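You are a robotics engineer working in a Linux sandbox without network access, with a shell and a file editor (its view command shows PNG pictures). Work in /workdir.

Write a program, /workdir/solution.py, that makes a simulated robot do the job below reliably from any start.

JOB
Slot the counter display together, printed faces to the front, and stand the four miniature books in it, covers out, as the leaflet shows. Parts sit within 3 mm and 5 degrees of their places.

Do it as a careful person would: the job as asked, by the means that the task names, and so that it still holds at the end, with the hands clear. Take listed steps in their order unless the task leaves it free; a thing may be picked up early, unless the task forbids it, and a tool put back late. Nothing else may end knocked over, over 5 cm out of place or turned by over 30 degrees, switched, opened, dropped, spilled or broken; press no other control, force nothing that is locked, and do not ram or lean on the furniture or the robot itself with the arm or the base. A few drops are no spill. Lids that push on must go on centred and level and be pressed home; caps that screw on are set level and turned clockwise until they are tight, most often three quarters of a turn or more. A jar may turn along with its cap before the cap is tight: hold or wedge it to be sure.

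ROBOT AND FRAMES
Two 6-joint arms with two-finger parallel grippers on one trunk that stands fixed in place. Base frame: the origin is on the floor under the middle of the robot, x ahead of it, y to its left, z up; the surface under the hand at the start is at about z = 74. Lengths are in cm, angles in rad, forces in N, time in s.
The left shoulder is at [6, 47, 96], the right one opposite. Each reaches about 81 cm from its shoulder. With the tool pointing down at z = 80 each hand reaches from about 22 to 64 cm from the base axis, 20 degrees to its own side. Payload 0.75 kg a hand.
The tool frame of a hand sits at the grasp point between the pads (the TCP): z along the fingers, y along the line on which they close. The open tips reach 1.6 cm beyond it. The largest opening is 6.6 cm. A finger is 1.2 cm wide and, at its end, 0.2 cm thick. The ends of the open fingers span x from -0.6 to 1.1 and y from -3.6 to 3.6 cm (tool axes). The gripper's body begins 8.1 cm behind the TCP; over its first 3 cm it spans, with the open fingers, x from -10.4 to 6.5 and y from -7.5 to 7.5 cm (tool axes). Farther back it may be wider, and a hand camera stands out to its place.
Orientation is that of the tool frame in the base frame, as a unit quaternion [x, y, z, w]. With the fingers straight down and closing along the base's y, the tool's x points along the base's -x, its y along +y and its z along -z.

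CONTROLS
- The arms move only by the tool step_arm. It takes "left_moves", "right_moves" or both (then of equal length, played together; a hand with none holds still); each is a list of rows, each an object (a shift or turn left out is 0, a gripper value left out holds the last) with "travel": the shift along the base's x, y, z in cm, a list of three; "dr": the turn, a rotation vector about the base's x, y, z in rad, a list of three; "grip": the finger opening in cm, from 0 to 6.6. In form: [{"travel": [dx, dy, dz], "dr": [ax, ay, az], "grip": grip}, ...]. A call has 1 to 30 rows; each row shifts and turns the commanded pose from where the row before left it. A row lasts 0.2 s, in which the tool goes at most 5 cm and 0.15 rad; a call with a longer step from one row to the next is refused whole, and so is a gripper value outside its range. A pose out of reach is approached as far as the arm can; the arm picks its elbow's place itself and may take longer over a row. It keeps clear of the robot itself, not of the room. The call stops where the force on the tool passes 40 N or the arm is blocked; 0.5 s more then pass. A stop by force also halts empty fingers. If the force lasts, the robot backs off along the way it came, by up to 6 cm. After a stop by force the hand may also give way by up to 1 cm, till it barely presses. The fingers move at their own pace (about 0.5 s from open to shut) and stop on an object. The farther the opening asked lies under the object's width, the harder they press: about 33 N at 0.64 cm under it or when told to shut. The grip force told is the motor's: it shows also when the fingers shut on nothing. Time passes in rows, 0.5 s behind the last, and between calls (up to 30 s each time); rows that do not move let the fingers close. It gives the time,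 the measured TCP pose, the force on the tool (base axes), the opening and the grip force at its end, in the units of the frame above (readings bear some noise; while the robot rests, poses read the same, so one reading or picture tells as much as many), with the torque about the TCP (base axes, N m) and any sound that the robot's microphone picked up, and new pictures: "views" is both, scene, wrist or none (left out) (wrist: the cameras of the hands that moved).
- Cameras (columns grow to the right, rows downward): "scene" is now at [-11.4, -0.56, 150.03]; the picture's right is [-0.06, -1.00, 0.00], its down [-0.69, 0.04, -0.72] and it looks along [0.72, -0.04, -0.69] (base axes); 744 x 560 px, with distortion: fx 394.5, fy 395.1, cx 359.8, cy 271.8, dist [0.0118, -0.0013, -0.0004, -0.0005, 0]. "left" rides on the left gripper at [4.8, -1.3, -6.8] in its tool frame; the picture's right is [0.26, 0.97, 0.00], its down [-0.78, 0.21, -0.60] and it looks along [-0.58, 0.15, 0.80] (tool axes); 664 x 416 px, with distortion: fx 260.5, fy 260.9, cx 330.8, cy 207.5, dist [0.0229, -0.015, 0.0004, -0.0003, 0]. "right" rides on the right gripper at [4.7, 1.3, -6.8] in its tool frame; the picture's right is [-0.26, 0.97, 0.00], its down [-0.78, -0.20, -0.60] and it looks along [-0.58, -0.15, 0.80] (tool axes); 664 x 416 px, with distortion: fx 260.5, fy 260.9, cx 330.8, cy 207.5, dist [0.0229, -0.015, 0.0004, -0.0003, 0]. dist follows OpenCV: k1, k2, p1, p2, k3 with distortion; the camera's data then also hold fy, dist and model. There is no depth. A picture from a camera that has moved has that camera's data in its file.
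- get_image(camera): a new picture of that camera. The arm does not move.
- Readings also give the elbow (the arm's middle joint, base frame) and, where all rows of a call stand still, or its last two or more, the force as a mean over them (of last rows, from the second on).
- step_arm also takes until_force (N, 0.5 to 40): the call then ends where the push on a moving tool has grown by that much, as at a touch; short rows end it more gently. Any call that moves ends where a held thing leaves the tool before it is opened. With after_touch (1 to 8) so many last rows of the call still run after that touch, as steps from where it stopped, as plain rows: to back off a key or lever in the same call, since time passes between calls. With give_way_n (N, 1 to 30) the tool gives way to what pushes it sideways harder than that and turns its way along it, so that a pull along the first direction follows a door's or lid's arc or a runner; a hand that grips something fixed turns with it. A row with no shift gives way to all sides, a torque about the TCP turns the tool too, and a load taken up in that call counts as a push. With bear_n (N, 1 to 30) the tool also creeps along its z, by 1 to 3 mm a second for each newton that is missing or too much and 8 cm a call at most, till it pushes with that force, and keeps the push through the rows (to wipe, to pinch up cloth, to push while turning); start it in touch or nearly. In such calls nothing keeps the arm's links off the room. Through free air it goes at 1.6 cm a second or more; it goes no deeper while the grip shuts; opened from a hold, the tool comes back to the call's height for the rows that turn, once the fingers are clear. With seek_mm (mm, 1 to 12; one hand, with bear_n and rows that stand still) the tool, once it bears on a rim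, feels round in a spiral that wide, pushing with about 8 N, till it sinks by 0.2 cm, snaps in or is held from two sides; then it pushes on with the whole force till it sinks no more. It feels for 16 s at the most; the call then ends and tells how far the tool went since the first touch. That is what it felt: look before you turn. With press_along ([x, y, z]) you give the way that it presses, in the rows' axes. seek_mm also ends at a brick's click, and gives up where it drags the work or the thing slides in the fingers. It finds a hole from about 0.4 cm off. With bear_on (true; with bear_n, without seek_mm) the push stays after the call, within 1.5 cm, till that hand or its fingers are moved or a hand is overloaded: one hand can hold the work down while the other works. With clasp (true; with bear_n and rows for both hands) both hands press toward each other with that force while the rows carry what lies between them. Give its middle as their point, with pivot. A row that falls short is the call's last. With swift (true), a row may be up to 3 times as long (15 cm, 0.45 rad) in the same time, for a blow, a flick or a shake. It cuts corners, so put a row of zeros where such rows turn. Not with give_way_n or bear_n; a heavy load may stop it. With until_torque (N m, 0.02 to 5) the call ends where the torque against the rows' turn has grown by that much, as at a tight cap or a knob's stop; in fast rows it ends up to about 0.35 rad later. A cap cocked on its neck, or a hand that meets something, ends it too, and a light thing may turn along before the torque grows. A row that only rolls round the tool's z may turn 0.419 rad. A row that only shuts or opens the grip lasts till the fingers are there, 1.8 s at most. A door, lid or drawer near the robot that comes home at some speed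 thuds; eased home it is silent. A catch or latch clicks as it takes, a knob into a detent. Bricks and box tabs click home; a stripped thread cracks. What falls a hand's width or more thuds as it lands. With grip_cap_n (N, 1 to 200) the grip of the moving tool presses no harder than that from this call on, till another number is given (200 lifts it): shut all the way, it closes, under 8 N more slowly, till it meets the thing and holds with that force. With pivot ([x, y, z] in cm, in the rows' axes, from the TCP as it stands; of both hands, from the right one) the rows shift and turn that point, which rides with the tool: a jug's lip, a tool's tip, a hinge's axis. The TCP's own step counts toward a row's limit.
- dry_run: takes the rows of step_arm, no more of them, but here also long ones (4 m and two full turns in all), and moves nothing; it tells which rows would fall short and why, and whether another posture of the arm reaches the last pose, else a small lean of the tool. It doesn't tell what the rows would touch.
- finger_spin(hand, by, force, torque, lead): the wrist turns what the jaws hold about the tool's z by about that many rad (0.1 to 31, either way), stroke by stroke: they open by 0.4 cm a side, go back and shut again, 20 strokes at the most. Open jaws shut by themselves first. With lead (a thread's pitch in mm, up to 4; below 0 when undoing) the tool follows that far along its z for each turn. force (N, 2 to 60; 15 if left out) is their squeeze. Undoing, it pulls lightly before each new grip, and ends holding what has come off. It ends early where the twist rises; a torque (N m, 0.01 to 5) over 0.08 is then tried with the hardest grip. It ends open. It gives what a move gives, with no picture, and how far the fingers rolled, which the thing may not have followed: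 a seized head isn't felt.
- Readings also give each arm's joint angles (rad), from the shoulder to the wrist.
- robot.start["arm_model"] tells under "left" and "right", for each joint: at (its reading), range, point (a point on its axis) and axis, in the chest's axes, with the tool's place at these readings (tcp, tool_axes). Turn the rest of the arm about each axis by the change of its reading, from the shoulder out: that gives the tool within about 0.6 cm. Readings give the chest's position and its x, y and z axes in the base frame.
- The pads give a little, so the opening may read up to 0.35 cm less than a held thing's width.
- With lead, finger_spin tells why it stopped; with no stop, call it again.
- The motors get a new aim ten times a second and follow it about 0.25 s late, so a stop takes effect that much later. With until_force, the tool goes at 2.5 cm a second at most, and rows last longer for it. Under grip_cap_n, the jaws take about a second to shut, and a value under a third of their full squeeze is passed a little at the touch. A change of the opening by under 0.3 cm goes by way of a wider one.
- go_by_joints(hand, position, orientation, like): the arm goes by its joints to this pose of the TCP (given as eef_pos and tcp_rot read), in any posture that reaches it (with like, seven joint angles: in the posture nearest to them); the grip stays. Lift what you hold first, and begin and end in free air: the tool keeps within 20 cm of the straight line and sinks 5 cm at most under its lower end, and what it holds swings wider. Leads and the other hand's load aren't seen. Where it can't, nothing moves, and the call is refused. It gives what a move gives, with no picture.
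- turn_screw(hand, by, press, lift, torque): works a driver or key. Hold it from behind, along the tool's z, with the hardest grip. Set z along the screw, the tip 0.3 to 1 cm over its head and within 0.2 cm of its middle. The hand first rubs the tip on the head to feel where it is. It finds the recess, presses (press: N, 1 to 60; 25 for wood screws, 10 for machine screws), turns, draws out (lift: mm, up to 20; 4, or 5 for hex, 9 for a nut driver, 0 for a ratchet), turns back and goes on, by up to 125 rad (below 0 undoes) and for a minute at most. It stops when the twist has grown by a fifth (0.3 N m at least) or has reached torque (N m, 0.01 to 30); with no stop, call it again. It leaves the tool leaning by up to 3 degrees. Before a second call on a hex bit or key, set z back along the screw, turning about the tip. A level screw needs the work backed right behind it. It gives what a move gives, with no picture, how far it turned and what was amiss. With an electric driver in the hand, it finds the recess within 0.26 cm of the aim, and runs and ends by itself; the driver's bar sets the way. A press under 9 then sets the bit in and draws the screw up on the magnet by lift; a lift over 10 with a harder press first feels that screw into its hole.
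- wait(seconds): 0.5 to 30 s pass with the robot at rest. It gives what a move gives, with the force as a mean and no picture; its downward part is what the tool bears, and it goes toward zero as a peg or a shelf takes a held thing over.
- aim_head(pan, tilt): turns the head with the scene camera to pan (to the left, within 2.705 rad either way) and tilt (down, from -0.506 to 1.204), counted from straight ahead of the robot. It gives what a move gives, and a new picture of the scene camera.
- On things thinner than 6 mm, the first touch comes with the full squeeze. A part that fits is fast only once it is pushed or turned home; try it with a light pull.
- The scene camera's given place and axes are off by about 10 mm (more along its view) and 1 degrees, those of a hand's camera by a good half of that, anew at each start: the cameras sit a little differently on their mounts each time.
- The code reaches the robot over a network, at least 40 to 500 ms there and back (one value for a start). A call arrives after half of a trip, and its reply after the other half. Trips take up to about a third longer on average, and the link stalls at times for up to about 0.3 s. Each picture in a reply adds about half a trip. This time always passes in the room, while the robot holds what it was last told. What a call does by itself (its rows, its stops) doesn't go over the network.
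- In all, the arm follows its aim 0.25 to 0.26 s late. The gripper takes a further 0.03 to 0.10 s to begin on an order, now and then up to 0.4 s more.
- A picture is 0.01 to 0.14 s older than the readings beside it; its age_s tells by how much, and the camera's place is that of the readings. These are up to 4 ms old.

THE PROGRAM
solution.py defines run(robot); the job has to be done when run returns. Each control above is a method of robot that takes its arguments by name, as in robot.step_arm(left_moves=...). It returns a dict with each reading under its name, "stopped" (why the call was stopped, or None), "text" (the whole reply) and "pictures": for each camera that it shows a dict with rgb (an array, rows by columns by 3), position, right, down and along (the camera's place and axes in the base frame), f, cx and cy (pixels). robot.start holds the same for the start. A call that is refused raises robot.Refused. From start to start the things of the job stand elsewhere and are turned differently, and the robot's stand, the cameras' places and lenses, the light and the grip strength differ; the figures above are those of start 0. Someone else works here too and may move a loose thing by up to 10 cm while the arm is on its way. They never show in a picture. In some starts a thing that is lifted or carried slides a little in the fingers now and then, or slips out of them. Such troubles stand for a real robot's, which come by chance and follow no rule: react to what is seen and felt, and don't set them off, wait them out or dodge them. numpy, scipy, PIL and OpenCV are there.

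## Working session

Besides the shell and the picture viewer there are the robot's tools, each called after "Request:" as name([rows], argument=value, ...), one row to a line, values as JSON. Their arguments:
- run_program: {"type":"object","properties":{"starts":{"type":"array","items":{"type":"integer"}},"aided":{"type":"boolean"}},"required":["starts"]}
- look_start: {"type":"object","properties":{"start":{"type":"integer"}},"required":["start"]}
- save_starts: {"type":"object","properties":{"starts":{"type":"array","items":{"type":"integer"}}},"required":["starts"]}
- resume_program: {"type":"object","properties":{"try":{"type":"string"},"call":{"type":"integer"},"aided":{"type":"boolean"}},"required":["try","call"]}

Start 0 reads:
time: 0.0
left_eef_pos: [38.75, 15.35, 95.64]
left_tcp_rot: [0.002, 1.0, 0.006, -0.006]
left_force: [-0.6, 0.1, -1.3]
left_wrist_torque: [-0.02, 0.03, 0.01]
left_finger_gap: 6.6
left_finger_force: 0.1
left_joint angles: [0.768, 0.374, 0.0, 1.403, 0.0, 1.382, 0.764]
left_elbow: [17.59, 35.19, 121.94]
right_eef_pos: [32.04, -14.7, 103.4]
right_tcp_rot: [-0.002, 1.0, -0.004, -0.005]
right_force: [0.1, 0.2, -0.3]
right_wrist_torque: [0.03, 0.03, 0.05]
right_finger_gap: 6.63
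right_finger_force: 0.1
right_joint angles: [0.89, 0.201, 0.0, 1.398, 0.003, 1.557, 0.885]
right_elbow: [13.22, -37.86, 124.24]
chest position: [0.0, -0.01, 96.0]
chest axes: [[1.0, 0.0, 0.0], [0.0, 1.0, 0.0], [0.0, 0.0, 1.0]]
head pan, tilt: [-0.061, 0.764]
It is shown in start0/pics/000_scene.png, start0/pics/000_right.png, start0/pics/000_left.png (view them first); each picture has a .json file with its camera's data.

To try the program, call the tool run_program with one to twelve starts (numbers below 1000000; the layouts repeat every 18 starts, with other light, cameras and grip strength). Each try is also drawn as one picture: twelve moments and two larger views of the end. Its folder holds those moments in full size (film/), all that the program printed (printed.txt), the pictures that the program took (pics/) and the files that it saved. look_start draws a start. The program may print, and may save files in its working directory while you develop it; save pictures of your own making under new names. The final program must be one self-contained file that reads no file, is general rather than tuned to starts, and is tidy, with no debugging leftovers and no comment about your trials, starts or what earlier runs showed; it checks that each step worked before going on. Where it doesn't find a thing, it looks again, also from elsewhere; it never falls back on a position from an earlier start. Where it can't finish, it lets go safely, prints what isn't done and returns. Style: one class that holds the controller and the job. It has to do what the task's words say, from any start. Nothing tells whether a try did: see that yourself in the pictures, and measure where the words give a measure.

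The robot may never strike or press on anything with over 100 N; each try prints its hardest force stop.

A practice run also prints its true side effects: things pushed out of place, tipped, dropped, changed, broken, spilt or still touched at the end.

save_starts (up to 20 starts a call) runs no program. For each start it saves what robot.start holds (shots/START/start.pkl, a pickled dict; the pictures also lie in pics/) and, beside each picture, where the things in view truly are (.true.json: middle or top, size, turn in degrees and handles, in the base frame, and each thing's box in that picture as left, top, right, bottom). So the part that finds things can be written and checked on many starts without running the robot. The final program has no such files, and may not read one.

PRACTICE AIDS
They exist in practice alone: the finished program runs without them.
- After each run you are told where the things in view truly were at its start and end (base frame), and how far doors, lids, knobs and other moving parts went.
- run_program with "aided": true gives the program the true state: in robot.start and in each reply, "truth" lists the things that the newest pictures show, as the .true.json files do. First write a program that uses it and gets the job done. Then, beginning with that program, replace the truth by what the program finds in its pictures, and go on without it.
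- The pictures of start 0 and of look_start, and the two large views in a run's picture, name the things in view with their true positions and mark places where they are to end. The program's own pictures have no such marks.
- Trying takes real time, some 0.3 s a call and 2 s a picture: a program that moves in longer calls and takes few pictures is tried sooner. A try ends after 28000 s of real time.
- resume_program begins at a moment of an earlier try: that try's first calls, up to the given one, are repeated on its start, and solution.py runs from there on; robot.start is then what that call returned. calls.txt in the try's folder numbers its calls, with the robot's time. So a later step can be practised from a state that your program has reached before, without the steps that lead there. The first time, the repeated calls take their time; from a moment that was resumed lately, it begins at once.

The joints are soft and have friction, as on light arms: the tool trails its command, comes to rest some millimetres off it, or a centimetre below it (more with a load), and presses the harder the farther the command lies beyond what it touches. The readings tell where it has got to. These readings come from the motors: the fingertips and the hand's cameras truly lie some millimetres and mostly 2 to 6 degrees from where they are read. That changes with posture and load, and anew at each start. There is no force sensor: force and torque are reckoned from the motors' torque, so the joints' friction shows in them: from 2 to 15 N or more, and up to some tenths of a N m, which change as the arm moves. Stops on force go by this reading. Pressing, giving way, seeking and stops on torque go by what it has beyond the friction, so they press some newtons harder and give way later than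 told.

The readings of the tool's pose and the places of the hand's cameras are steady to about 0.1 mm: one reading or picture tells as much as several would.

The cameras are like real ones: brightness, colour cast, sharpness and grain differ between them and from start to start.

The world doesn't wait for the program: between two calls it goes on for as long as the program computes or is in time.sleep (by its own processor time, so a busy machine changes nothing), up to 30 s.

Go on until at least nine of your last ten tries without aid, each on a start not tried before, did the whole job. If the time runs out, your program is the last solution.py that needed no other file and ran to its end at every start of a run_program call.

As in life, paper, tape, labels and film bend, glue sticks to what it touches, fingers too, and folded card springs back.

```bash
cd /workdir; ls -laR . | head -50; for f in start0/pics/*.json; do echo $f; cat $f; echo; done; nproc; free -g; python3 -c "import cv2, scipy, numpy; print(cv2.__version__, scipy.__version__, numpy.__version__)"; pip list 2>/dev/null
```

```text
.:
total 16
drwxr-xr-x  4 agent agent 4096 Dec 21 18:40 .
drwxr-xr-x 22 root  root  4096 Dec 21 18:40 ..
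drwxr-xr-x  2 agent agent 4096 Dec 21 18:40 pics
drwxr-xr-x  3 agent agent 4096 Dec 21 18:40 start0

./pics:
total 8
drwxr-xr-x 2 agent agent 4096 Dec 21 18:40 .
drwxr-xr-x 4 agent agent 4096 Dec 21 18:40 ..

./start0:
total 12
drwxr-xr-x 3 agent agent 4096 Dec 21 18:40 .
drwxr-xr-x 4 agent agent 4096 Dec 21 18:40 ..
drwxr-xr-x 2 agent agent 4096 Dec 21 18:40 pics

./start0/pics:
total 1152
drwxr-xr-x 2 agent agent   4096 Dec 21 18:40 .
drwxr-xr-x 3 agent agent   4096 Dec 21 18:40 ..
-rw-r--r-- 1 agent agent    273 Jan  1  1970 000_left.json
-rw-r--r-- 1 agent agent 339756 Jan  1  1970 000_left.png
-rw-r--r-- 1 agent agent    276 Jan  1  1970 000_right.json
-rw-r--r-- 1 agent agent 347992 Jan  1  1970 000_right.png
-rw-r--r-- 1 agent agent    276 Jan  1  1970 000_scene.json
-rw-r--r-- 1 agent agent 469120 Jan  1  1970 000_scene.png
start0/pics/000_left.json
{"position": [34.08, 13.97, 102.46], "right": [-0.2512, 0.9678, 0.0147], "down": [0.7837, 0.1945, 0.5898], "along": [0.568, 0.1597, -0.8074], "f": 260.5, "cx": 330.8, "cy": 207.5, "fy": 260.9, "dist": [0.0229, -0.015, 0.0004, -0.0003, 0], "model": "radial", "age_s": 0.027}
start0/pics/000_right.json
{"position": [27.41, -13.4, 110.23], "right": [0.2525, 0.9675, -0.0112], "down": [0.7834, -0.1976, 0.5893], "along": [0.5679, -0.1576, -0.8078], "f": 260.5, "cx": 330.8, "cy": 207.5, "fy": 260.9, "dist": [0.0229, -0.015, 0.0004, -0.0003, 0], "model": "radial", "age_s": 0.032}
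start0/pics/000_scene.json
{"position": [-11.4, -0.56, 150.03], "right": [-0.0602, -0.9982, 0.0], "down": [-0.6913, 0.0417, -0.7214], "along": [0.7201, -0.0434, -0.6926], "f": 394.5, "cx": 359.8, "cy": 271.8, "fy": 395.1, "dist": [0.0118, -0.0013, -0.0004, -0.0005, 0], "model": "radial", "age_s": 0.03}
2
               total        used        free      shared  buff/cache   available
Mem:               3           0           3           0           0           3
Swap:              0           0           0
4.12.0 1.16.1 2.3.5
```

View /workdir/start0/pics/000_scene.png

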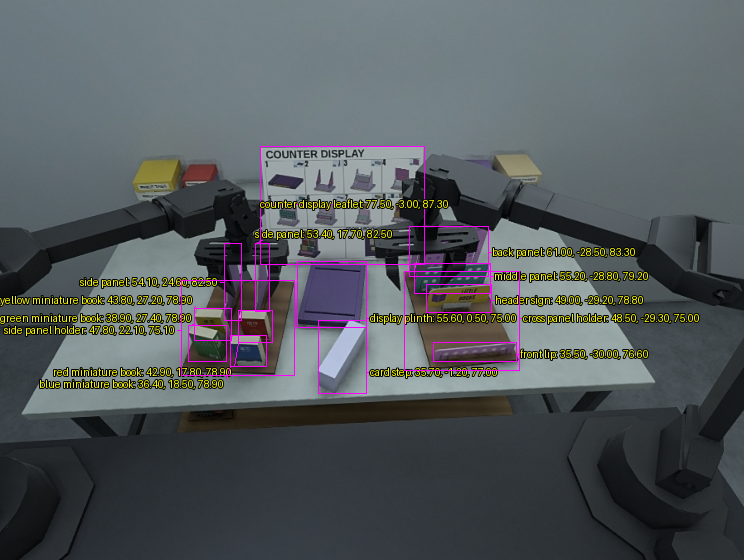

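View /workdir/start0/pics/000_right.png

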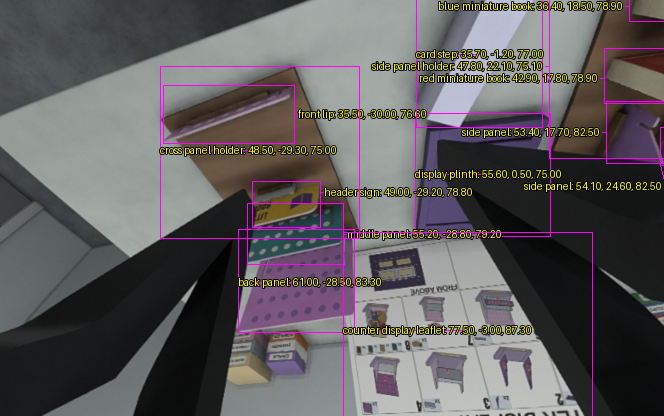

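View /workdir/start0/pics/000_left.png

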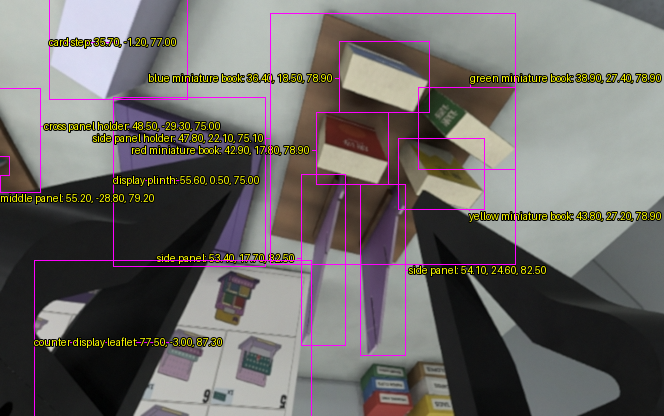

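Request:
save_starts(starts=[0,1,2,3,4,5,6,7,8,9,10,11,12,13,14,15,16,17])

```text
shots/0: start.pkl, pics/000_scene.true.json, pics/000_right.true.json, pics/000_left.true.json
shots/1: start.pkl, pics/000_scene.true.json, pics/000_right.true.json, pics/000_left.true.json
shots/2: start.pkl, pics/000_scene.true.json, pics/000_right.true.json, pics/000_left.true.json
shots/3: start.pkl, pics/000_scene.true.json, pics/000_right.true.json, pics/000_left.true.json
shots/4: start.pkl, pics/000_scene.true.json, pics/000_right.true.json, pics/000_left.true.json
shots/5: start.pkl, pics/000_scene.true.json, pics/000_right.true.json, pics/000_left.true.json
shots/6: start.pkl, pics/000_scene.true.json, pics/000_right.true.json, pics/000_left.true.json
shots/7: start.pkl, pics/000_scene.true.json, pics/000_right.true.json, pics/000_left.true.json
shots/8: start.pkl, pics/000_scene.true.json, pics/000_right.true.json, pics/000_left.true.json
shots/9: start.pkl, pics/000_scene.true.json, pics/000_right.true.json, pics/000_left.true.json
shots/10: start.pkl, pics/000_scene.true.json, pics/000_right.true.json, pics/000_left.true.json
shots/11: start.pkl, pics/000_scene.true.json, pics/000_right.true.json, pics/000_left.true.json
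shots/12: start.pkl, pics/000_scene.true.json, pics/000_right.true.json, pics/000_left.true.json
shots/13: start.pkl, pics/000_scene.true.json, pics/000_right.true.json, pics/000_left.true.json
shots/14: start.pkl, pics/000_scene.true.json, pics/000_right.true.json, pics/000_left.true.json
shots/15: start.pkl, pics/000_scene.true.json, pics/000_right.true.json, pics/000_left.true.json
shots/16: start.pkl, pics/000_scene.true.json, pics/000_right.true.json, pics/000_left.true.json
shots/17: start.pkl, pics/000_scene.true.json, pics/000_right.true.json, pics/000_left.true.json
```

Request:
look_start(start=1)

```text
time: 0.0
left_eef_pos: [33.69, 10.38, 100.81]
left_tcp_rot: [0.002, 1.0, 0.006, -0.006]
left_force: [0.3, -0.4, 0.8]
left_wrist_torque: [-0.02, 0.01, 0.01]
left_finger_gap: 6.58
left_finger_force: 0.1
left_joint angles: [0.923, 0.365, 0.0, 1.244, 0.002, 1.552, 0.918]
left_elbow: [15.71, 34.06, 121.81]
right_eef_pos: [37.44, -18.33, 99.66]
right_tcp_rot: [-0.002, 1.0, -0.005, -0.005]
right_force: [0.1, -0.3, -0.4]
right_wrist_torque: [0.02, 0.03, -0.01]
right_finger_gap: 6.6
right_finger_force: 0.1
right_joint angles: [0.74, 0.248, 0.0, 1.456, 0.0, 1.454, 0.735]
right_elbow: [15.87, -38.28, 123.66]
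chest position: [0.01, 0.01, 96.0]
chest axes: [[1.0, 0.0, 0.0], [0.0, 1.0, 0.0], [0.0, 0.0, 1.0]]
head pan, tilt: [0.176, 0.733]
pictures: runs/002_start1/pics/000_scene.png, runs/002_start1/pics/000_right.png, runs/002_start1/pics/000_left.png
```

```bash
cd /workdir; cat shots/0/pics/000_scene.true.json; echo; python3 -c "
import pickle
d=pickle.load(open('shots/0/start.pkl','rb'))
for k,v in d.items():
    if k=='pictures':
        for c,p in v.items(): print(c,{a:(b if a!='rgb' else b.shape) for a,b in p.items()})
    else: print(k,':',v)
"
```

```text
{"time_s": 0.0, "things": [{"name": "display plinth", "centre": [55.6, 0.5, 75.0], "size": [20.0, 14.6, 2.0], "yaw": 172.0, "tilt": 0, "foot_top_z": [74.0, 76.0], "box": [297, 261, 366, 327]}, {"name": "side panel", "centre": [54.1, 24.6, 82.5], "size": [0.3, 12.0, 15.4], "yaw": -95.0, "tilt": 3, "foot_top_z": [74.8, 90.2], "box": [224, 243, 241, 320]}, {"name": "side panel", "centre": [53.4, 17.7, 82.5], "size": [0.3, 12.0, 15.4], "yaw": -95.0, "tilt": 3, "foot_top_z": [74.8, 90.2], "box": [255, 243, 269, 311]}, {"name": "front lip", "centre": [35.5, -30.0, 76.6], "size": [18.0, 0.3, 3.6], "yaw": -87.0, "tilt": 0, "foot_top_z": [74.8, 78.4], "box": [433, 342, 516, 361]}, {"name": "middle panel", "centre": [55.2, -28.8, 79.2], "size": [18.0, 0.3, 8.8], "yaw": -87.0, "tilt": 0, "foot_top_z": [74.8, 83.6], "box": [414, 263, 490, 293]}, {"name": "back panel", "centre": [61.0, -28.5, 83.3], "size": [18.0, 0.3, 17.0], "yaw": -87.0, "tilt": 3, "foot_top_z": [74.8, 91.8], "box": [409, 226, 488, 276]}, {"name": "card step", "centre": [35.7, -1.2, 77.0], "size": [14.4, 4.0, 6.0], "yaw": -29.0, "tilt": 0, "foot_top_z": [74.0, 80.0], "box": [318, 320, 366, 393]}, {"name": "header sign", "centre": [49.0, -29.2, 78.8], "size": [15.0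, 0.9, 8.0], "yaw": -87.0, "tilt": 0, "foot_top_z": [74.8, 82.8], "box": [426, 284, 491, 312]}, {"name": "red miniature book", "centre": [42.9, 17.8, 78.9], "size": [2.2, 5.6, 8.2], "yaw": 175.0, "tilt": 0, "foot_top_z": [74.8, 83.0], "box": [238, 310, 272, 342]}, {"name": "green miniature book", "centre": [38.9, 27.4, 78.9], "size": [2.2, 5.6, 8.2], "yaw": -19.0, "tilt": 0, "foot_top_z": [74.8, 83.0], "box": [188, 325, 226, 361]}, {"name": "yellow miniature book", "centre": [43.8, 27.2, 78.9], "size": [2.2, 5.6, 8.2], "yaw": 175.0, "tilt": 0, "foot_top_z": [74.8, 83.0], "box": [194, 308, 231, 340]}, {"name": "blue miniature book", "centre": [36.4, 18.5, 78.9], "size": [2.2, 5.6, 8.2], "yaw": 175.0, "tilt": 0, "foot_top_z": [74.8, 83.0], "box": [230, 335, 266, 366]}, {"name": "side panel holder", "centre": [47.8, 22.1, 75.1], "size": [20.0, 27.0, 2.2], "yaw": -95.0, "tilt": 0, "foot_top_z": [74.0, 76.2], "box": [181, 280, 294, 375]}, {"name": "cross panel holder", "centre": [48.5, -29.3, 75.0], "size": [20.0, 30.0, 2.0], "yaw": -87.0, "tilt": 0, "foot_top_z": [74.0, 76.0], "box": [404, 271, 519, 370]}, {"name": "counter display leaflet", "centre": [77.5, -3.0, 87.3], "size": [42.0, 19.3, 26.5], "yaw": -90.0, "tilt": 0, "foot_top_z": [74.0, 100.5], "box": [260, 146, 424, 264]}]}
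stopped : None
text : time: 0.0
left_eef_pos: [38.75, 15.35, 95.64]
left_tcp_rot: [0.002, 1.0, 0.006, -0.006]
left_force: [-0.6, 0.1, -1.3]
left_wrist_torque: [-0.02, 0.03, 0.01]
left_finger_gap: 6.6
left_finger_force: 0.1
left_joint angles: [0.768, 0.374, 0.0, 1.403, 0.0, 1.382, 0.764]
left_elbow: [17.59, 35.19, 121.94]
right_eef_pos: [32.04, -14.7, 103.4]
right_tcp_rot: [-0.002, 1.0, -0.004, -0.005]
right_force: [0.1, 0.2, -0.3]
right_wrist_torque: [0.03, 0.03, 0.05]
right_finger_gap: 6.63
right_finger_force: 0.1
right_joint angles: [0.89, 0.201, 0.0, 1.398, 0.003, 1.557, 0.885]
right_elbow: [13.22, -37.86, 124.24]
chest position: [0.0, -0.01, 96.0]
chest axes: [[1.0, 0.0, 0.0], [0.0, 1.0, 0.0], [0.0, 0.0, 1.0]]
head pan, tilt: [-0.061, 0.764]
time : 0.0
left_eef_pos : [38.75, 15.35, 95.64]
left_tcp_rot : [0.002, 1.0, 0.006, -0.006]
left_force : [-0.6, 0.1, -1.3]
left_wrist_torque : [-0.02, 0.03, 0.01]
left_finger_gap : 6.6
left_finger_force : 0.1
left_joint angles : [0.768, 0.374, 0.0, 1.403, 0.0, 1.382, 0.764]
left_elbow : [17.59, 35.19, 121.94]
right_eef_pos : [32.04, -14.7, 103.4]
right_tcp_rot : [-0.002, 1.0, -0.004, -0.005]
right_force : [0.1, 0.2, -0.3]
right_wrist_torque : [0.03, 0.03, 0.05]
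right_finger_gap : 6.63
right_finger_force : 0.1
right_joint angles : [0.89, 0.201, 0.0, 1.398, 0.003, 1.557, 0.885]
right_elbow : [13.22, -37.86, 124.24]
chest position : [0.0, -0.01, 96.0]
chest axes : [[1.0, 0.0, 0.0], [0.0, 1.0, 0.0], [0.0, 0.0, 1.0]]
head pan, tilt : [-0.061, 0.764]
scene {'position': array([-11.4 ,  -0.56, 150.03]), 'right': array([-0.0602, -0.9982,  0.    ]), 'down': array([-0.6913,  0.0417, -0.7214]), 'along': array([ 0.7201, -0.0434, -0.6926]), 'f': 394.5, 'cx': 359.8, 'cy': 271.8, 'fy': 395.1, 'dist': array([ 0.0118, -0.0013, -0.0004, -0.0005,  0.    ]), 'model': 'radial', 'age_s': 0.03, 'rgb': (560, 744, 3)}
right {'position': array([ 27.41, -13.4 , 110.23]), 'right': array([ 0.2525,  0.9675, -0.0112]), 'down': array([ 0.7834, -0.1976,  0.5893]), 'along': array([ 0.5679, -0.1576, -0.8078]), 'f': 260.5, 'cx': 330.8, 'cy': 207.5, 'fy': 260.9, 'dist': array([ 0.0229, -0.015 ,  0.0004, -0.0003,  0.    ]), 'model': 'radial', 'age_s': 0.032, 'rgb': (416, 664, 3)}
left {'position': array([ 34.08,  13.97, 102.46]), 'right': array([-0.2512,  0.9678,  0.0147]), 'down': array([0.7837, 0.1945, 0.5898]), 'along': array([ 0.568 ,  0.1597, -0.8074]), 'f': 260.5, 'cx': 330.8, 'cy': 207.5, 'fy': 260.9, 'dist': array([ 0.0229, -0.015 ,  0.0004, -0.0003,  0.    ]), 'model': 'radial', 'age_s': 0.027, 'rgb': (416, 664, 3)}
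arm_model : {'left': {'at': [0.76864, 0.37402, 0.0, 1.40272, 0.00017, 1.3816, 0.76393], 'range': [[-3.05433, 3.05433], [-1.81514, 1.22173], [0.0, 0.0], [0.03491, 3.10669], [-3.05433, 3.05433], [-1.8326, 2.19911], [-3.05433, 3.05433]], 'point': [[6.0, 47.0, -4.8], [6.0, 47.0, 0.0], [6.0, 47.0, 0.0], [17.87, 35.53, 25.75], [31.94, 21.92, 21.66], [38.98, 15.11, 19.62], [38.85, 15.23, 9.14]], 'axis': [[0.0, 0.0, -1.0], [0.6951, 0.7189, 0.0], [0.0, 0.0, 0.0], [0.6951, 0.7189, 0.0], [-0.7037, 0.6804, 0.2045], [0.6951, 0.7189, -0.0001], [0.0122, -0.0116, 0.9999]], 'slides': [False, False, False, False, False, False, False], 'tcp': [38.74, 15.35, -0.36], 'tool_axes': [[-0.9999, 0.0037, 0.0114], [0.0039, 0.9999, 0.0116], [-0.0114, 0.0116, -0.9999]]}, 'right': {'at': [0.89082, 0.20019, 0.0, 1.39853, 0.00349, 1.55753, 0.88575], 'range': [[-3.05433, 3.05433], [-1.81514, 1.22173], [0.0, 0.0], [0.03491, 3.10669], [-3.05433, 3.05433], [-1.8326, 2.19911], [-3.05433, 3.05433]], 'point': [[6.0, -47.0, -4.81], [6.0, -47.0, 0.0], [6.0, -47.0, 0.0], [13.42, -37.82, 28.22], [25.99, -22.27, 27.66], [32.28, -14.5, 27.38], [32.15, -14.6, 16.9]], 'axis': [[0.0, 0.0, 1.0], [-0.7776, 0.6287, 0.0], [0.0, 0.0, 0.0], [-0.7776, 0.6287, 0.0], [0.6285, 0.7773, -0.028], [-0.7776, 0.6288, 0.0034], [-0.012, -0.0093, -0.9999]], 'slides': [False, False, False, False, False, False, False], 'tcp': [32.04, -14.69, 7.4], 'tool_axes': [[-0.9999, -0.0042, 0.0112], [-0.0043, 0.9999, -0.0093], [-0.0112, -0.0093, -0.9999]]}}
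```

View /workdir/runs/002_start1/pics/000_scene.png

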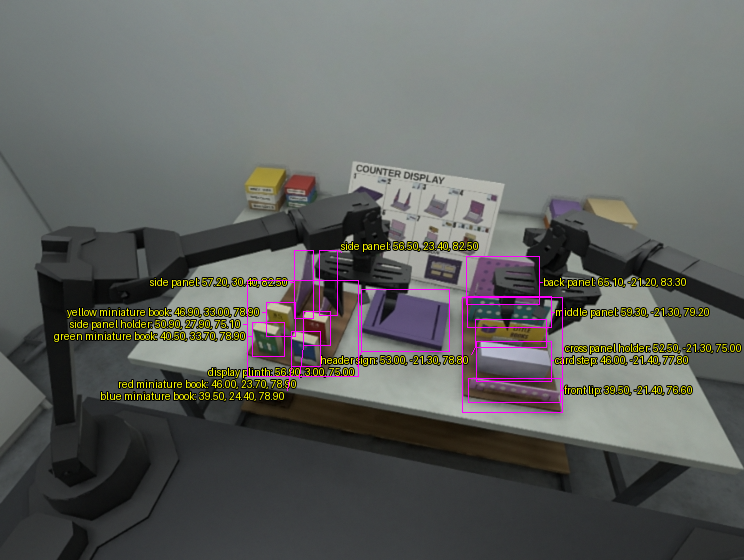

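```bash
cd /workdir; python3 -c "
import json
for s in range(18):
    d=json.load(open(f'shots/{s}/pics/000_scene.true.json'))
    print('--- start',s)
    for t in d['things']:
        print('   %-24s'%t['name'],t['centre'],t['size'],t['yaw'],t['tilt'], {k:v for k,v in t.items() if k not in ('name','centre','size','yaw','tilt','foot_top_z','box')} or '')
"
```

```text
--- start 0
   display plinth           [55.6, 0.5, 75.0] [20.0, 14.6, 2.0] 172.0 0 
   side panel               [54.1, 24.6, 82.5] [0.3, 12.0, 15.4] -95.0 3 
   side panel               [53.4, 17.7, 82.5] [0.3, 12.0, 15.4] -95.0 3 
   front lip                [35.5, -30.0, 76.6] [18.0, 0.3, 3.6] -87.0 0 
   middle panel             [55.2, -28.8, 79.2] [18.0, 0.3, 8.8] -87.0 0 
   back panel               [61.0, -28.5, 83.3] [18.0, 0.3, 17.0] -87.0 3 
   card step                [35.7, -1.2, 77.0] [14.4, 4.0, 6.0] -29.0 0 
   header sign              [49.0, -29.2, 78.8] [15.0, 0.9, 8.0] -87.0 0 
   red miniature book       [42.9, 17.8, 78.9] [2.2, 5.6, 8.2] 175.0 0 
   green miniature book     [38.9, 27.4, 78.9] [2.2, 5.6, 8.2] -19.0 0 
   yellow miniature book    [43.8, 27.2, 78.9] [2.2, 5.6, 8.2] 175.0 0 
   blue miniature book      [36.4, 18.5, 78.9] [2.2, 5.6, 8.2] 175.0 0 
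   side panel holder        [47.8, 22.1, 75.1] [20.0, 27.0, 2.2] -95.0 0 
   cross panel holder       [48.5, -29.3, 75.0] [20.0, 30.0, 2.0] -87.0 0 
   counter display leaflet  [77.5, -3.0, 87.3] [42.0, 19.3, 26.5] -90.0 0 
--- start 1
   display plinth           [56.9, 3.0, 75.0] [20.0, 14.6, 2.0] 85.0 0 
   side panel               [57.2, 30.4, 82.5] [0.3, 12.0, 15.4] -96.0 3 
   side panel               [56.5, 23.4, 82.5] [0.3, 12.0, 15.4] -96.0 3 
   front lip                [39.5, -21.4, 76.6] [18.0, 0.3, 3.6] -90.0 0 
   middle panel             [59.3, -21.3, 79.2] [18.0, 0.3, 8.8] -90.0 0 
   back panel               [65.1, -21.2, 83.3] [18.0, 0.3, 17.0] -90.0 3 
   card step                [46.0, -21.4, 77.8] [14.4, 4.0, 6.0] -90.0 0 
   header sign              [53.0, -21.3, 78.8] [15.0, 0.9, 8.0] -90.0 0 
   red miniature book       [46.0, 23.7, 78.9] [2.2, 5.6, 8.2] 174.0 0 
   green miniature book     [40.5, 33.7, 78.9] [2.2, 5.6, 8.2] 174.0 0 
   yellow miniature book    [46.9, 33.0, 78.9] [2.2, 5.6, 8.2] 174.0 0 
   blue miniature book      [39.5, 24.4, 78.9] [2.2, 5.6, 8.2] 174.0 0 
   cross panel holder       [52.5, -21.3, 75.0] [20.0, 30.0, 2.0] -90.0 0 
   side panel holder        [50.9, 27.9, 75.1] [20.0, 27.0, 2.2] -96.0 0 
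--- start 2
   display plinth           [55.7, 5.1, 75.0] [20.0, 14.6, 2.0] 103.0 0 
   side panel               [53.8, 32.5, 82.5] [0.3, 12.0, 15.4] -91.0 3 
   side panel               [53.8, 25.5, 82.5] [0.3, 12.0, 15.4] -91.0 3 
   front lip                [35.4, -25.9, 76.6] [18.0, 0.3, 3.6] -95.0 0 
   middle panel             [55.1, -27.7, 79.2] [18.0, 0.3, 8.8] -95.0 0 
   back panel               [60.9, -28.3, 83.3] [18.0, 0.3, 17.0] -95.0 3 
   card step                [38.1, -4.2, 77.0] [14.4, 4.0, 6.0] 102.0 0 
   header sign              [48.9, -27.2, 78.8] [15.0, 0.9, 8.0] -95.0 0 
   red miniature book       [42.1, 23.6, 78.9] [2.2, 5.6, 8.2] -112.0 0 
   green miniature book     [34.9, 33.3, 78.9] [2.2, 5.6, 8.2] -111.0 0 
   yellow miniature book    [42.5, 33.2, 78.9] [2.2, 5.6, 8.2] -139.0 0 
   blue miniature book      [36.7, 24.9, 78.9] [2.2, 5.6, 8.2] 179.0 0 
   cross panel holder       [48.4, -27.1, 75.0] [20.0, 30.0, 2.0] -95.0 0 
   side panel holder        [47.8, 29.4, 75.1] [20.0, 27.0, 2.2] -91.0 0 
--- start 3
   display plinth           [48.7, -12.1, 75.0] [20.0, 14.6, 2.0] -24.0 0 
   side panel               [53.4, 17.2, 82.5] [0.3, 12.0, 15.4] -93.0 3 
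   side panel               [53.0, 10.2, 82.5] [0.3, 12.0, 15.4] -93.0 3 
   front lip                [33.6, -45.3, 76.6] [18.0, 0.3, 3.6] -77.0 0 
   middle panel             [52.9, -41.0, 79.2] [18.0, 0.3, 8.8] -77.0 0 
   back panel               [58.5, -39.7, 83.3] [18.0, 0.3, 17.0] -77.0 3 
   card step                [31.8, -16.6, 77.0] [14.4, 4.0, 6.0] -86.0 0 
   header sign              [46.8, -42.4, 78.8] [15.0, 0.9, 8.0] -77.0 0 
   red miniature book       [43.7, 10.8, 78.9] [2.2, 5.6, 8.2] -19.0 0 
   green miniature book     [36.6, 19.8, 78.9] [2.2, 5.6, 8.2] 177.0 0 
   yellow miniature book    [43.1, 19.4, 78.9] [2.2, 5.6, 8.2] 177.0 0 
   blue miniature book      [36.0, 10.4, 78.9] [2.2, 5.6, 8.2] 177.0 0 
   side panel holder        [47.3, 14.5, 75.1] [20.0, 27.0, 2.2] -93.0 0 
   cross panel holder       [46.3, -42.5, 75.0] [20.0, 30.0, 2.0] -77.0 0 
--- start 4
   display plinth           [46.2, -12.7, 75.0] [20.0, 14.6, 2.0] 173.0 0 
   side panel               [59.8, 14.6, 82.5] [0.3, 12.0, 15.4] -100.0 3 
   side panel               [58.6, 7.7, 82.5] [0.3, 12.0, 15.4] -100.0 3 
   front lip                [41.2, -39.8, 76.6] [18.0, 0.3, 3.6] -77.0 0 
   middle panel             [60.5, -35.4, 79.2] [18.0, 0.3, 8.8] -77.0 0 
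   back panel               [66.1, -34.2, 83.3] [18.0, 0.3, 17.0] -77.0 3 
   card step                [43.9, -31.2, 77.8] [14.4, 4.0, 6.0] 99.0 0 
   header sign              [54.3, -36.8, 78.8] [15.0, 0.9, 8.0] -77.0 0 
   red miniature book       [48.1, 8.6, 78.9] [2.2, 5.6, 8.2] 170.0 0 
   green miniature book     [43.3, 18.9, 78.9] [2.2, 5.6, 8.2] 170.0 0 
   yellow miniature book    [49.7, 17.9, 78.9] [2.2, 5.6, 8.2] 170.0 0 
   blue miniature book      [41.2, 7.1, 78.9] [2.2, 5.6, 8.2] 158.0 0 
   side panel holder        [53.4, 12.5, 75.1] [20.0, 27.0, 2.2] -100.0 0 
   cross panel holder       [53.8, -36.9, 75.0] [20.0, 30.0, 2.0] -77.0 0 
--- start 5
   display plinth           [47.7, -5.4, 75.0] [20.0, 14.6, 2.0] 22.0 0 
   side panel               [51.5, 21.5, 82.5] [0.3, 12.0, 15.4] -89.0 3 
   side panel               [51.6, 14.5, 82.5] [0.3, 12.0, 15.4] -89.0 3 
   front lip                [34.6, -36.3, 76.6] [18.0, 0.3, 3.6] -83.0 0 
   middle panel             [54.2, -33.9, 79.2] [18.0, 0.3, 8.8] -83.0 0 
   back panel               [60.0, -33.3, 83.3] [18.0, 0.3, 17.0] -83.0 3 
   card step                [41.7, -43.5, 77.8] [14.4, 4.0, 6.0] -64.0 0 
   header sign              [48.0, -34.7, 78.8] [15.0, 0.9, 8.0] -83.0 0 
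   red miniature book       [41.1, 13.6, 78.9] [2.2, 5.6, 8.2] -179.0 0 
   green miniature book     [34.4, 20.8, 78.9] [2.2, 5.6, 8.2] 57.0 0 
   yellow miniature book    [41.0, 23.0, 78.9] [2.2, 5.6, 8.2] -179.0 0 
   blue miniature book      [34.6, 13.5, 78.9] [2.2, 5.6, 8.2] -179.0 0 
   side panel holder        [45.5, 18.3, 75.1] [20.0, 27.0, 2.2] -89.0 0 
   cross panel holder       [47.5, -34.7, 75.0] [20.0, 30.0, 2.0] -83.0 0 
--- start 6
   display plinth           [53.1, -3.4, 75.0] [20.0, 14.6, 2.0] -61.0 0 
   side panel               [51.6, 26.9, 82.5] [0.3, 12.0, 15.4] -95.0 3 
   side panel               [50.9, 19.9, 82.5] [0.3, 12.0, 15.4] -95.0 3 
   front lip                [35.3, -32.1, 76.6] [18.0, 0.3, 3.6] -89.0 0 
   middle panel             [55.1, -31.7, 79.2] [18.0, 0.3, 8.8] -89.0 0 
   back panel               [60.9, -31.6, 83.3] [18.0, 0.3, 17.0] -89.0 3 
   card step                [30.3, -41.4, 77.0] [14.4, 4.0, 6.0] 89.0 0 
   header sign              [48.8, -31.8, 78.8] [15.0, 0.9, 8.0] -89.0 0 
   red miniature book       [40.4, 20.1, 78.9] [2.2, 5.6, 8.2] 175.0 0 
   green miniature book     [34.8, 30.1, 78.9] [2.2, 5.6, 8.2] 175.0 0 
   yellow miniature book    [41.3, 29.4, 78.9] [2.2, 5.6, 8.2] 175.0 0 
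   blue miniature book      [35.1, 18.7, 78.9] [2.2, 5.6, 8.2] -180.0 0 
   cross panel holder       [48.3, -31.8, 75.0] [20.0, 30.0, 2.0] -89.0 0 
   side panel holder        [45.3, 24.3, 75.1] [20.0, 27.0, 2.2] -95.0 0 
--- start 7
   display plinth           [49.1, -9.2, 75.0] [20.0, 14.6, 2.0] -114.0 0 
   side panel               [47.6, 22.2, 82.5] [0.3, 12.0, 15.4] -93.0 3 
   side panel               [47.3, 15.2, 82.5] [0.3, 12.0, 15.4] -93.0 3 
   front lip                [29.6, -38.8, 76.6] [18.0, 0.3, 3.6] -80.0 0 
   middle panel             [49.0, -35.3, 79.2] [18.0, 0.3, 8.8] -80.0 0 
   back panel               [54.7, -34.3, 83.3] [18.0, 0.3, 17.0] -80.0 3 
   card step                [32.2, -9.2, 77.0] [14.4, 4.0, 6.0] -84.0 0 
   header sign              [42.8, -36.4, 78.8] [15.0, 0.9, 8.0] -80.0 0 
   red miniature book       [36.7, 14.9, 78.9] [2.2, 5.6, 8.2] 177.0 0 
   green miniature book     [30.7, 24.6, 78.9] [2.2, 5.6, 8.2] 177.0 0 
   yellow miniature book    [37.2, 24.3, 78.9] [2.2, 5.6, 8.2] 177.0 0 
   blue miniature book      [30.2, 15.2, 78.9] [2.2, 5.6, 8.2] 177.0 0 
   side panel holder        [41.5, 19.3, 75.1] [20.0, 27.0, 2.2] -93.0 0 
   cross panel holder       [42.3, -36.5, 75.0] [20.0, 30.0, 2.0] -80.0 0 
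   counter display leaflet  [72.7, -6.2, 87.3] [42.0, 19.3, 26.5] -87.0 0 
--- start 8
   display plinth           [46.6, -2.2, 75.0] [20.0, 14.6, 2.0] -87.0 0 
   side panel               [59.5, 24.3, 82.5] [0.3, 12.0, 15.4] -102.0 3 
   side panel               [58.0, 17.4, 82.5] [0.3, 12.0, 15.4] -102.0 3 
   front lip                [39.8, -30.3, 76.6] [18.0, 0.3, 3.6] -80.0 0 
   middle panel             [59.3, -26.9, 79.2] [18.0, 0.3, 8.8] -80.0 0 
   back panel               [65.0, -25.9, 83.3] [18.0, 0.3, 17.0] -80.0 3 
   card step                [44.0, -24.8, 77.8] [14.4, 4.0, 6.0] 108.0 0 
   header sign              [53.1, -28.0, 78.8] [15.0, 0.9, 8.0] -80.0 0 
   red miniature book       [47.6, 18.8, 78.9] [2.2, 5.6, 8.2] 168.0 0 
   green miniature book     [43.2, 29.4, 78.9] [2.2, 5.6, 8.2] 168.0 0 
   yellow miniature book    [49.6, 28.0, 78.9] [2.2, 5.6, 8.2] 168.0 0 
   blue miniature book      [39.8, 19.1, 78.9] [2.2, 5.6, 8.2] -106.0 0 
   cross panel holder       [52.6, -28.0, 75.0] [20.0, 30.0, 2.0] -80.0 0 
   side panel holder        [53.0, 22.5, 75.1] [20.0, 27.0, 2.2] -102.0 0 
--- start 9
   display plinth           [48.4, -0.6, 75.0] [20.0, 14.6, 2.0] 148.0 0 
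   side panel               [47.6, 27.0, 82.5] [0.3, 12.0, 15.4] -95.0 3 
   side panel               [47.1, 20.0, 82.5] [0.3, 12.0, 15.4] -95.0 3 
   front lip                [28.3, -27.9, 76.6] [18.0, 0.3, 3.6] -85.0 0 
   middle panel             [48.0, -26.2, 79.2] [18.0, 0.3, 8.8] -85.0 0 
   back panel               [53.8, -25.7, 83.3] [18.0, 0.3, 17.0] -85.0 3 
   card step                [34.8, -27.3, 77.8] [14.4, 4.0, 6.0] -85.0 0 
   header sign              [41.8, -26.7, 78.8] [15.0, 0.9, 8.0] -85.0 0 
   red miniature book       [36.5, 20.0, 78.9] [2.2, 5.6, 8.2] 175.0 0 
   green miniature book     [30.8, 29.9, 78.9] [2.2, 5.6, 8.2] 175.0 0 
   yellow miniature book    [37.3, 29.4, 78.9] [2.2, 5.6, 8.2] 175.0 0 
   blue miniature book      [30.1, 20.5, 78.9] [2.2, 5.6, 8.2] 175.0 0 
   side panel holder        [41.4, 24.4, 75.1] [20.0, 27.0, 2.2] -95.0 0 
   cross panel holder       [41.3, -26.8, 75.0] [20.0, 30.0, 2.0] -85.0 0 
   counter display leaflet  [72.4, -3.5, 87.3] [42.0, 19.3, 26.5] -91.0 0 
--- start 10
   display plinth           [46.4, 3.2, 75.0] [20.0, 14.6, 2.0] -139.0 0 
   side panel               [57.0, 32.1, 82.5] [0.3, 12.0, 15.4] -84.0 3 
   side panel               [57.8, 25.2, 82.5] [0.3, 12.0, 15.4] -84.0 3 
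   front lip                [38.2, -25.4, 76.6] [18.0, 0.3, 3.6] -83.0 0 
   middle panel             [57.8, -23.2, 79.2] [18.0, 0.3, 8.8] -83.0 0 
   back panel               [63.6, -22.5, 83.3] [18.0, 0.3, 17.0] -83.0 3 
   card step                [45.1, -29.9, 77.8] [14.4, 4.0, 6.0] -81.0 0 
   header sign              [51.6, -23.9, 78.8] [15.0, 0.9, 8.0] -83.0 0 
   red miniature book       [47.4, 23.2, 78.9] [2.2, 5.6, 8.2] -174.0 0 
   green miniature book     [41.4, 33.5, 78.9] [2.2, 5.6, 8.2] 72.0 0 
   yellow miniature book    [47.3, 34.3, 78.9] [2.2, 5.6, 8.2] -161.0 0 
   blue miniature book      [41.0, 22.4, 78.9] [2.2, 5.6, 8.2] -174.0 0 
   side panel holder        [51.4, 28.3, 75.1] [20.0, 27.0, 2.2] -84.0 0 
   cross panel holder       [51.1, -24.0, 75.0] [20.0, 30.0, 2.0] -83.0 0 
--- start 11
   display plinth           [46.5, -1.7, 75.0] [20.0, 14.6, 2.0] -157.0 0 
   side panel               [59.0, 27.8, 82.5] [0.3, 12.0, 15.4] -86.0 3 
   side panel               [59.4, 20.8, 82.5] [0.3, 12.0, 15.4] -86.0 3 
   front lip                [41.2, -27.4, 76.6] [18.0, 0.3, 3.6] -103.0 0 
   middle panel             [60.5, -31.7, 79.2] [18.0, 0.3, 8.8] -103.0 0 
   back panel               [66.1, -33.0, 83.3] [18.0, 0.3, 17.0] -103.0 3 
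   card step                [47.5, -28.8, 77.8] [14.4, 4.0, 6.0] -103.0 0 
   header sign              [54.3, -30.4, 78.8] [15.0, 0.9, 8.0] -103.0 0 
   red miniature book       [49.0, 19.3, 78.9] [2.2, 5.6, 8.2] -176.0 0 
   green miniature book     [41.9, 28.2, 78.9] [2.2, 5.6, 8.2] -176.0 0 
   yellow miniature book    [48.4, 28.6, 78.9] [2.2, 5.6, 8.2] -176.0 0 
   blue miniature book      [42.5, 18.8, 78.9] [2.2, 5.6, 8.2] -176.0 0 
   side panel holder        [53.2, 24.3, 75.1] [20.0, 27.0, 2.2] -86.0 0 
   cross panel holder       [53.8, -30.2, 75.0] [20.0, 30.0, 2.0] -103.0 0 
--- start 12
   display plinth           [47.3, 0.0, 75.0] [20.0, 14.6, 2.0] 40.0 0 
   side panel               [53.9, 31.8, 82.5] [0.3, 12.0, 15.4] -88.0 3 
   side panel               [54.2, 24.8, 82.5] [0.3, 12.0, 15.4] -88.0 3 
   front lip                [34.5, -30.6, 76.6] [18.0, 0.3, 3.6] -75.0 0 
   middle panel             [53.6, -25.6, 79.2] [18.0, 0.3, 8.8] -75.0 0 
   back panel               [59.2, -24.1, 83.3] [18.0, 0.3, 17.0] -75.0 3 
   card step                [40.2, -27.5, 77.8] [14.4, 4.0, 6.0] 98.0 0 
   header sign              [47.5, -27.2, 78.8] [15.0, 0.9, 8.0] -75.0 0 
   red miniature book       [43.7, 23.6, 78.9] [2.2, 5.6, 8.2] -178.0 0 
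   green miniature book     [35.3, 30.6, 78.9] [2.2, 5.6, 8.2] -159.0 0 
   yellow miniature book    [43.4, 33.0, 78.9] [2.2, 5.6, 8.2] -178.0 0 
   blue miniature book      [37.2, 23.3, 78.9] [2.2, 5.6, 8.2] -178.0 0 
   side panel holder        [48.1, 28.4, 75.1] [20.0, 27.0, 2.2] -88.0 0 
   cross panel holder       [47.0, -27.3, 75.0] [20.0, 30.0, 2.0] -75.0 0 
--- start 13
   display plinth           [42.6, 9.1, 75.0] [20.0, 14.6, 2.0] -7.0 0 
   side panel               [52.3, 34.9, 82.5] [0.3, 12.0, 15.4] -84.0 3 
   side panel               [52.9, 27.9, 82.5] [0.3, 12.0, 15.4] -84.0 3 
   front lip                [33.6, -20.2, 76.6] [18.0, 0.3, 3.6] -91.0 0 
   middle panel             [53.4, -20.4, 79.2] [18.0, 0.3, 8.8] -91.0 0 
   back panel               [59.2, -20.5, 83.3] [18.0, 0.3, 17.0] -91.0 3 
   card step                [36.1, -6.1, 77.0] [14.4, 4.0, 6.0] 2.0 0 
   header sign              [47.1, -20.3, 78.8] [15.0, 0.9, 8.0] -91.0 0 
   red miniature book       [42.6, 26.1, 78.9] [2.2, 5.6, 8.2] -174.0 0 
   green miniature book     [35.2, 34.8, 78.9] [2.2, 5.6, 8.2] -174.0 0 
   yellow miniature book    [41.6, 35.4, 78.9] [2.2, 5.6, 8.2] -174.0 0 
   blue miniature book      [36.1, 25.4, 78.9] [2.2, 5.6, 8.2] -174.0 0 
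   cross panel holder       [46.6, -20.3, 75.0] [20.0, 30.0, 2.0] -91.0 0 
   side panel holder        [46.6, 31.2, 75.1] [20.0, 27.0, 2.2] -84.0 0 
--- start 14
   display plinth           [54.1, 4.6, 75.0] [20.0, 14.6, 2.0] -179.0 0 
   side panel               [57.6, 31.8, 82.5] [0.3, 12.0, 15.4] -83.0 3 
   side panel               [58.5, 24.9, 82.5] [0.3, 12.0, 15.4] -83.0 3 
   front lip                [39.6, -17.4, 76.6] [18.0, 0.3, 3.6] -103.0 0 
   middle panel             [58.9, -21.7, 79.2] [18.0, 0.3, 8.8] -103.0 0 
   back panel               [64.5, -23.0, 83.3] [18.0, 0.3, 17.0] -103.0 3 
   card step                [45.4, -22.0, 77.8] [14.4, 4.0, 6.0] -77.0 0 
   header sign              [52.7, -20.3, 78.8] [15.0, 0.9, 8.0] -103.0 0 
   red miniature book       [48.2, 22.7, 78.9] [2.2, 5.6, 8.2] -173.0 0 
   green miniature book     [40.5, 31.2, 78.9] [2.2, 5.6, 8.2] -173.0 0 
   yellow miniature book    [47.0, 32.0, 78.9] [2.2, 5.6, 8.2] -173.0 0 
   blue miniature book      [41.7, 21.8, 78.9] [2.2, 5.6, 8.2] -173.0 0 
   cross panel holder       [52.2, -20.2, 75.0] [20.0, 30.0, 2.0] -103.0 0 
   side panel holder        [52.1, 27.9, 75.1] [20.0, 27.0, 2.2] -83.0 0 
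--- start 15
   display plinth           [37.5, -5.6, 75.0] [20.0, 14.6, 2.0] 93.0 0 
   side panel               [51.8, 26.8, 82.5] [0.3, 12.0, 15.4] -94.0 3 
   side panel               [51.4, 19.8, 82.5] [0.3, 12.0, 15.4] -94.0 3 
   front lip                [34.3, -30.2, 76.6] [18.0, 0.3, 3.6] -94.0 0 
   middle panel             [54.1, -31.4, 79.2] [18.0, 0.3, 8.8] -94.0 0 
   back panel               [59.9, -31.8, 83.3] [18.0, 0.3, 17.0] -94.0 3 
   card step                [40.8, -30.6, 77.8] [14.4, 4.0, 6.0] -94.0 0 
   header sign              [47.8, -31.0, 78.8] [15.0, 0.9, 8.0] -94.0 0 
   red miniature book       [39.5, 17.8, 78.9] [2.2, 5.6, 8.2] 124.0 0 
   green miniature book     [35.0, 28.6, 78.9] [2.2, 5.6, 8.2] 176.0 0 
   yellow miniature book    [41.5, 29.0, 78.9] [2.2, 5.6, 8.2] 176.0 0 
   blue miniature book      [34.4, 20.1, 78.9] [2.2, 5.6, 8.2] 176.0 0 
   cross panel holder       [47.3, -31.0, 75.0] [20.0, 30.0, 2.0] -94.0 0 
   side panel holder        [45.6, 24.1, 75.1] [20.0, 27.0, 2.2] -94.0 0 
   counter display leaflet  [72.7, 4.4, 87.3] [42.0, 19.3, 26.5] -91.0 0 
--- start 16
   display plinth           [53.8, -1.2, 75.0] [20.0, 14.6, 2.0] -63.0 0 
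   side panel               [50.7, 25.9, 82.5] [0.3, 12.0, 15.4] -92.0 3 
   side panel               [50.5, 18.9, 82.5] [0.3, 12.0, 15.4] -92.0 3 
   front lip                [34.3, -27.0, 76.6] [18.0, 0.3, 3.6] -87.0 0 
   middle panel             [54.1, -26.0, 79.2] [18.0, 0.3, 8.8] -87.0 0 
   back panel               [59.9, -25.7, 83.3] [18.0, 0.3, 17.0] -87.0 3 
   card step                [34.9, 0.5, 77.0] [14.4, 4.0, 6.0] 100.0 0 
   header sign              [47.8, -26.3, 78.8] [15.0, 0.9, 8.0] -87.0 0 
   red miniature book       [40.0, 18.4, 78.9] [2.2, 5.6, 8.2] 178.0 0 
   green miniature book     [33.8, 28.0, 78.9] [2.2, 5.6, 8.2] 178.0 0 
   yellow miniature book    [39.5, 26.7, 78.9] [2.2, 5.6, 8.2] -5.0 0 
   blue miniature book      [33.5, 18.6, 78.9] [2.2, 5.6, 8.2] 178.0 0 
   cross panel holder       [47.3, -26.3, 75.0] [20.0, 30.0, 2.0] -87.0 0 
   side panel holder        [44.6, 22.9, 75.1] [20.0, 27.0, 2.2] -92.0 0 
--- start 17
   display plinth           [52.5, -5.0, 75.0] [20.0, 14.6, 2.0] -62.0 0 
   side panel               [52.5, 27.9, 82.5] [0.3, 12.0, 15.4] -84.0 3 
   side panel               [53.2, 20.9, 82.5] [0.3, 12.0, 15.4] -84.0 3 
   front lip                [35.1, -32.8, 76.6] [18.0, 0.3, 3.6] -85.0 0 
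   middle panel             [54.8, -31.2, 79.2] [18.0, 0.3, 8.8] -85.0 0 
   back panel               [60.5, -30.7, 83.3] [18.0, 0.3, 17.0] -85.0 3 
   card step                [29.3, -29.7, 77.0] [14.4, 4.0, 6.0] 87.0 0 
   header sign              [48.5, -31.7, 78.8] [15.0, 0.9, 8.0] -85.0 0 
   red miniature book       [42.9, 19.0, 78.9] [2.2, 5.6, 8.2] -174.0 0 
   green miniature book     [33.8, 28.8, 78.9] [2.2, 5.6, 8.2] -114.0 0 
   yellow miniature book    [41.9, 28.4, 78.9] [2.2, 5.6, 8.2] -174.0 0 
   blue miniature book      [36.4, 18.4, 78.9] [2.2, 5.6, 8.2] -174.0 0 
   side panel holder        [46.9, 24.2, 75.1] [20.0, 27.0, 2.2] -84.0 0 
   cross panel holder       [48.0, -31.7, 75.0] [20.0, 30.0, 2.0] -85.0 0 
```

```bash
cd /workdir; mkdir -p tmp; python3 -c "
import pickle, numpy as np, cv2
ims=[]
for s in range(18):
    d=pickle.load(open(f'shots/{s}/start.pkl','rb'))
    im=d['pictures']['scene']['rgb'][:,:,::-1]
    print(s, im.shape, d['pictures']['left']['rgb'].shape, d['head pan, tilt'], d['pictures']['scene']['position'], d['pictures']['scene']['f'], d['pictures']['left']['f'], d['left_eef_pos'], d['right_eef_pos'])
    ims.append(im)
for k in range(3):
    sel=[cv2.resize(i[100:460,60:700],(640,360)) for i in ims[k*6:k*6+6]]
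    cv2.imwrite(f'tmp/sheet{k}.png',np.vstack([np.hstack(sel[0:2]),np.hstack(sel[2:4]),np.hstack(sel[4:6])]))
"
```

```text
0 (560, 744, 3) (416, 664, 3) [-0.061, 0.764] [-11.4   -0.56 150.03] 394.5 260.5 [38.75, 15.35, 95.64] [32.04, -14.7, 103.4]
1 (560, 744, 3) (416, 664, 3) [0.176, 0.733] [-11.36   1.66 150.32] 382.8 260.5 [33.69, 10.38, 100.81] [37.44, -18.33, 99.66]
2 (560, 744, 3) (416, 664, 3) [-0.136, 0.881] [-12.17  -1.17 148.98] 332.7 260.5 [26.02, 12.51, 107.34] [32.16, -14.52, 103.67]
3 (560, 744, 3) (416, 664, 3) [-0.147, 0.675] [-11.04  -1.43 150.88] 291.6 260.5 [35.09, 2.07, 95.51] [37.22, -26.95, 105.62]
4 (560, 744, 3) (416, 664, 3) [-0.052, 0.696] [-10.89  -0.5  150.55] 392.8 260.5 [35.18, -0.74, 95.43] [41.54, -36.68, 107.63]
5 (560, 744, 3) (416, 664, 3) [-0.246, 0.78] [-11.76  -2.24 149.88] 298.2 260.5 [34.83, 5.26, 102.87] [41.46, -41.29, 108.11]
6 (560, 744, 3) (416, 664, 3) [-0.206, 0.7] [-11.26  -1.98 150.65] 333.0 260.5 [28.49, 4.51, 106.97] [39.5, -32.84, 101.27]
7 (560, 744, 3) (416, 664, 3) [-0.194, 0.899] [-12.36  -1.63 148.83] 297.6 260.5 [34.84, 4.85, 99.21] [34.1, -24.16, 103.86]
8 (560, 744, 3) (416, 664, 3) [0.127, 0.967] [-12.74   1.03 148.27] 323.6 260.5 [28.16, 6.48, 104.96] [30.66, -17.61, 106.59]
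9 (560, 744, 3) (416, 664, 3) [-0.086, 0.88] [-12.11  -0.74 148.99] 332.5 260.5 [34.2, 8.59, 100.91] [25.92, -12.64, 107.88]
10 (560, 744, 3) (416, 664, 3) [-0.098, 0.764] [-11.43  -0.92 150.02] 355.4 260.5 [33.75, 9.98, 99.36] [31.24, -16.51, 106.91]
11 (560, 744, 3) (416, 664, 3) [-0.176, 1.005] [-13.08  -1.36 147.97] 302.6 260.5 [33.08, 12.34, 105.22] [31.5, -15.92, 105.47]
12 (560, 744, 3) (416, 664, 3) [-0.11, 0.693] [-11.08  -1.08 150.71] 288.3 260.5 [33.74, 10.35, 102.54] [30.56, -17.71, 106.22]
13 (560, 744, 3) (416, 664, 3) [-0.007, 0.775] [-1.1450e+01 -6.0000e-02  1.4993e+02] 329.4 260.5 [33.71, 24.64, 107.77] [33.46, -11.13, 104.48]
14 (560, 744, 3) (416, 664, 3) [0.157, 0.824] [-11.83   1.4  149.49] 336.5 260.5 [32.61, 13.53, 104.0] [38.13, -16.83, 97.84]
15 (560, 744, 3) (416, 664, 3) [-0.204, 0.731] [-11.4   -1.93 150.35] 361.5 260.5 [35.07, 2.91, 95.47] [37.79, -33.96, 100.35]
16 (560, 744, 3) (416, 664, 3) [0.108, 0.846] [-11.92   0.95 149.29] 328.7 260.5 [26.52, 11.6, 107.37] [32.15, -14.57, 103.69]
17 (560, 744, 3) (416, 664, 3) [0.131, 1.037] [-13.26   0.96 147.73] 308.1 260.5 [34.7, 6.23, 101.72] [34.68, -23.29, 107.73]
```

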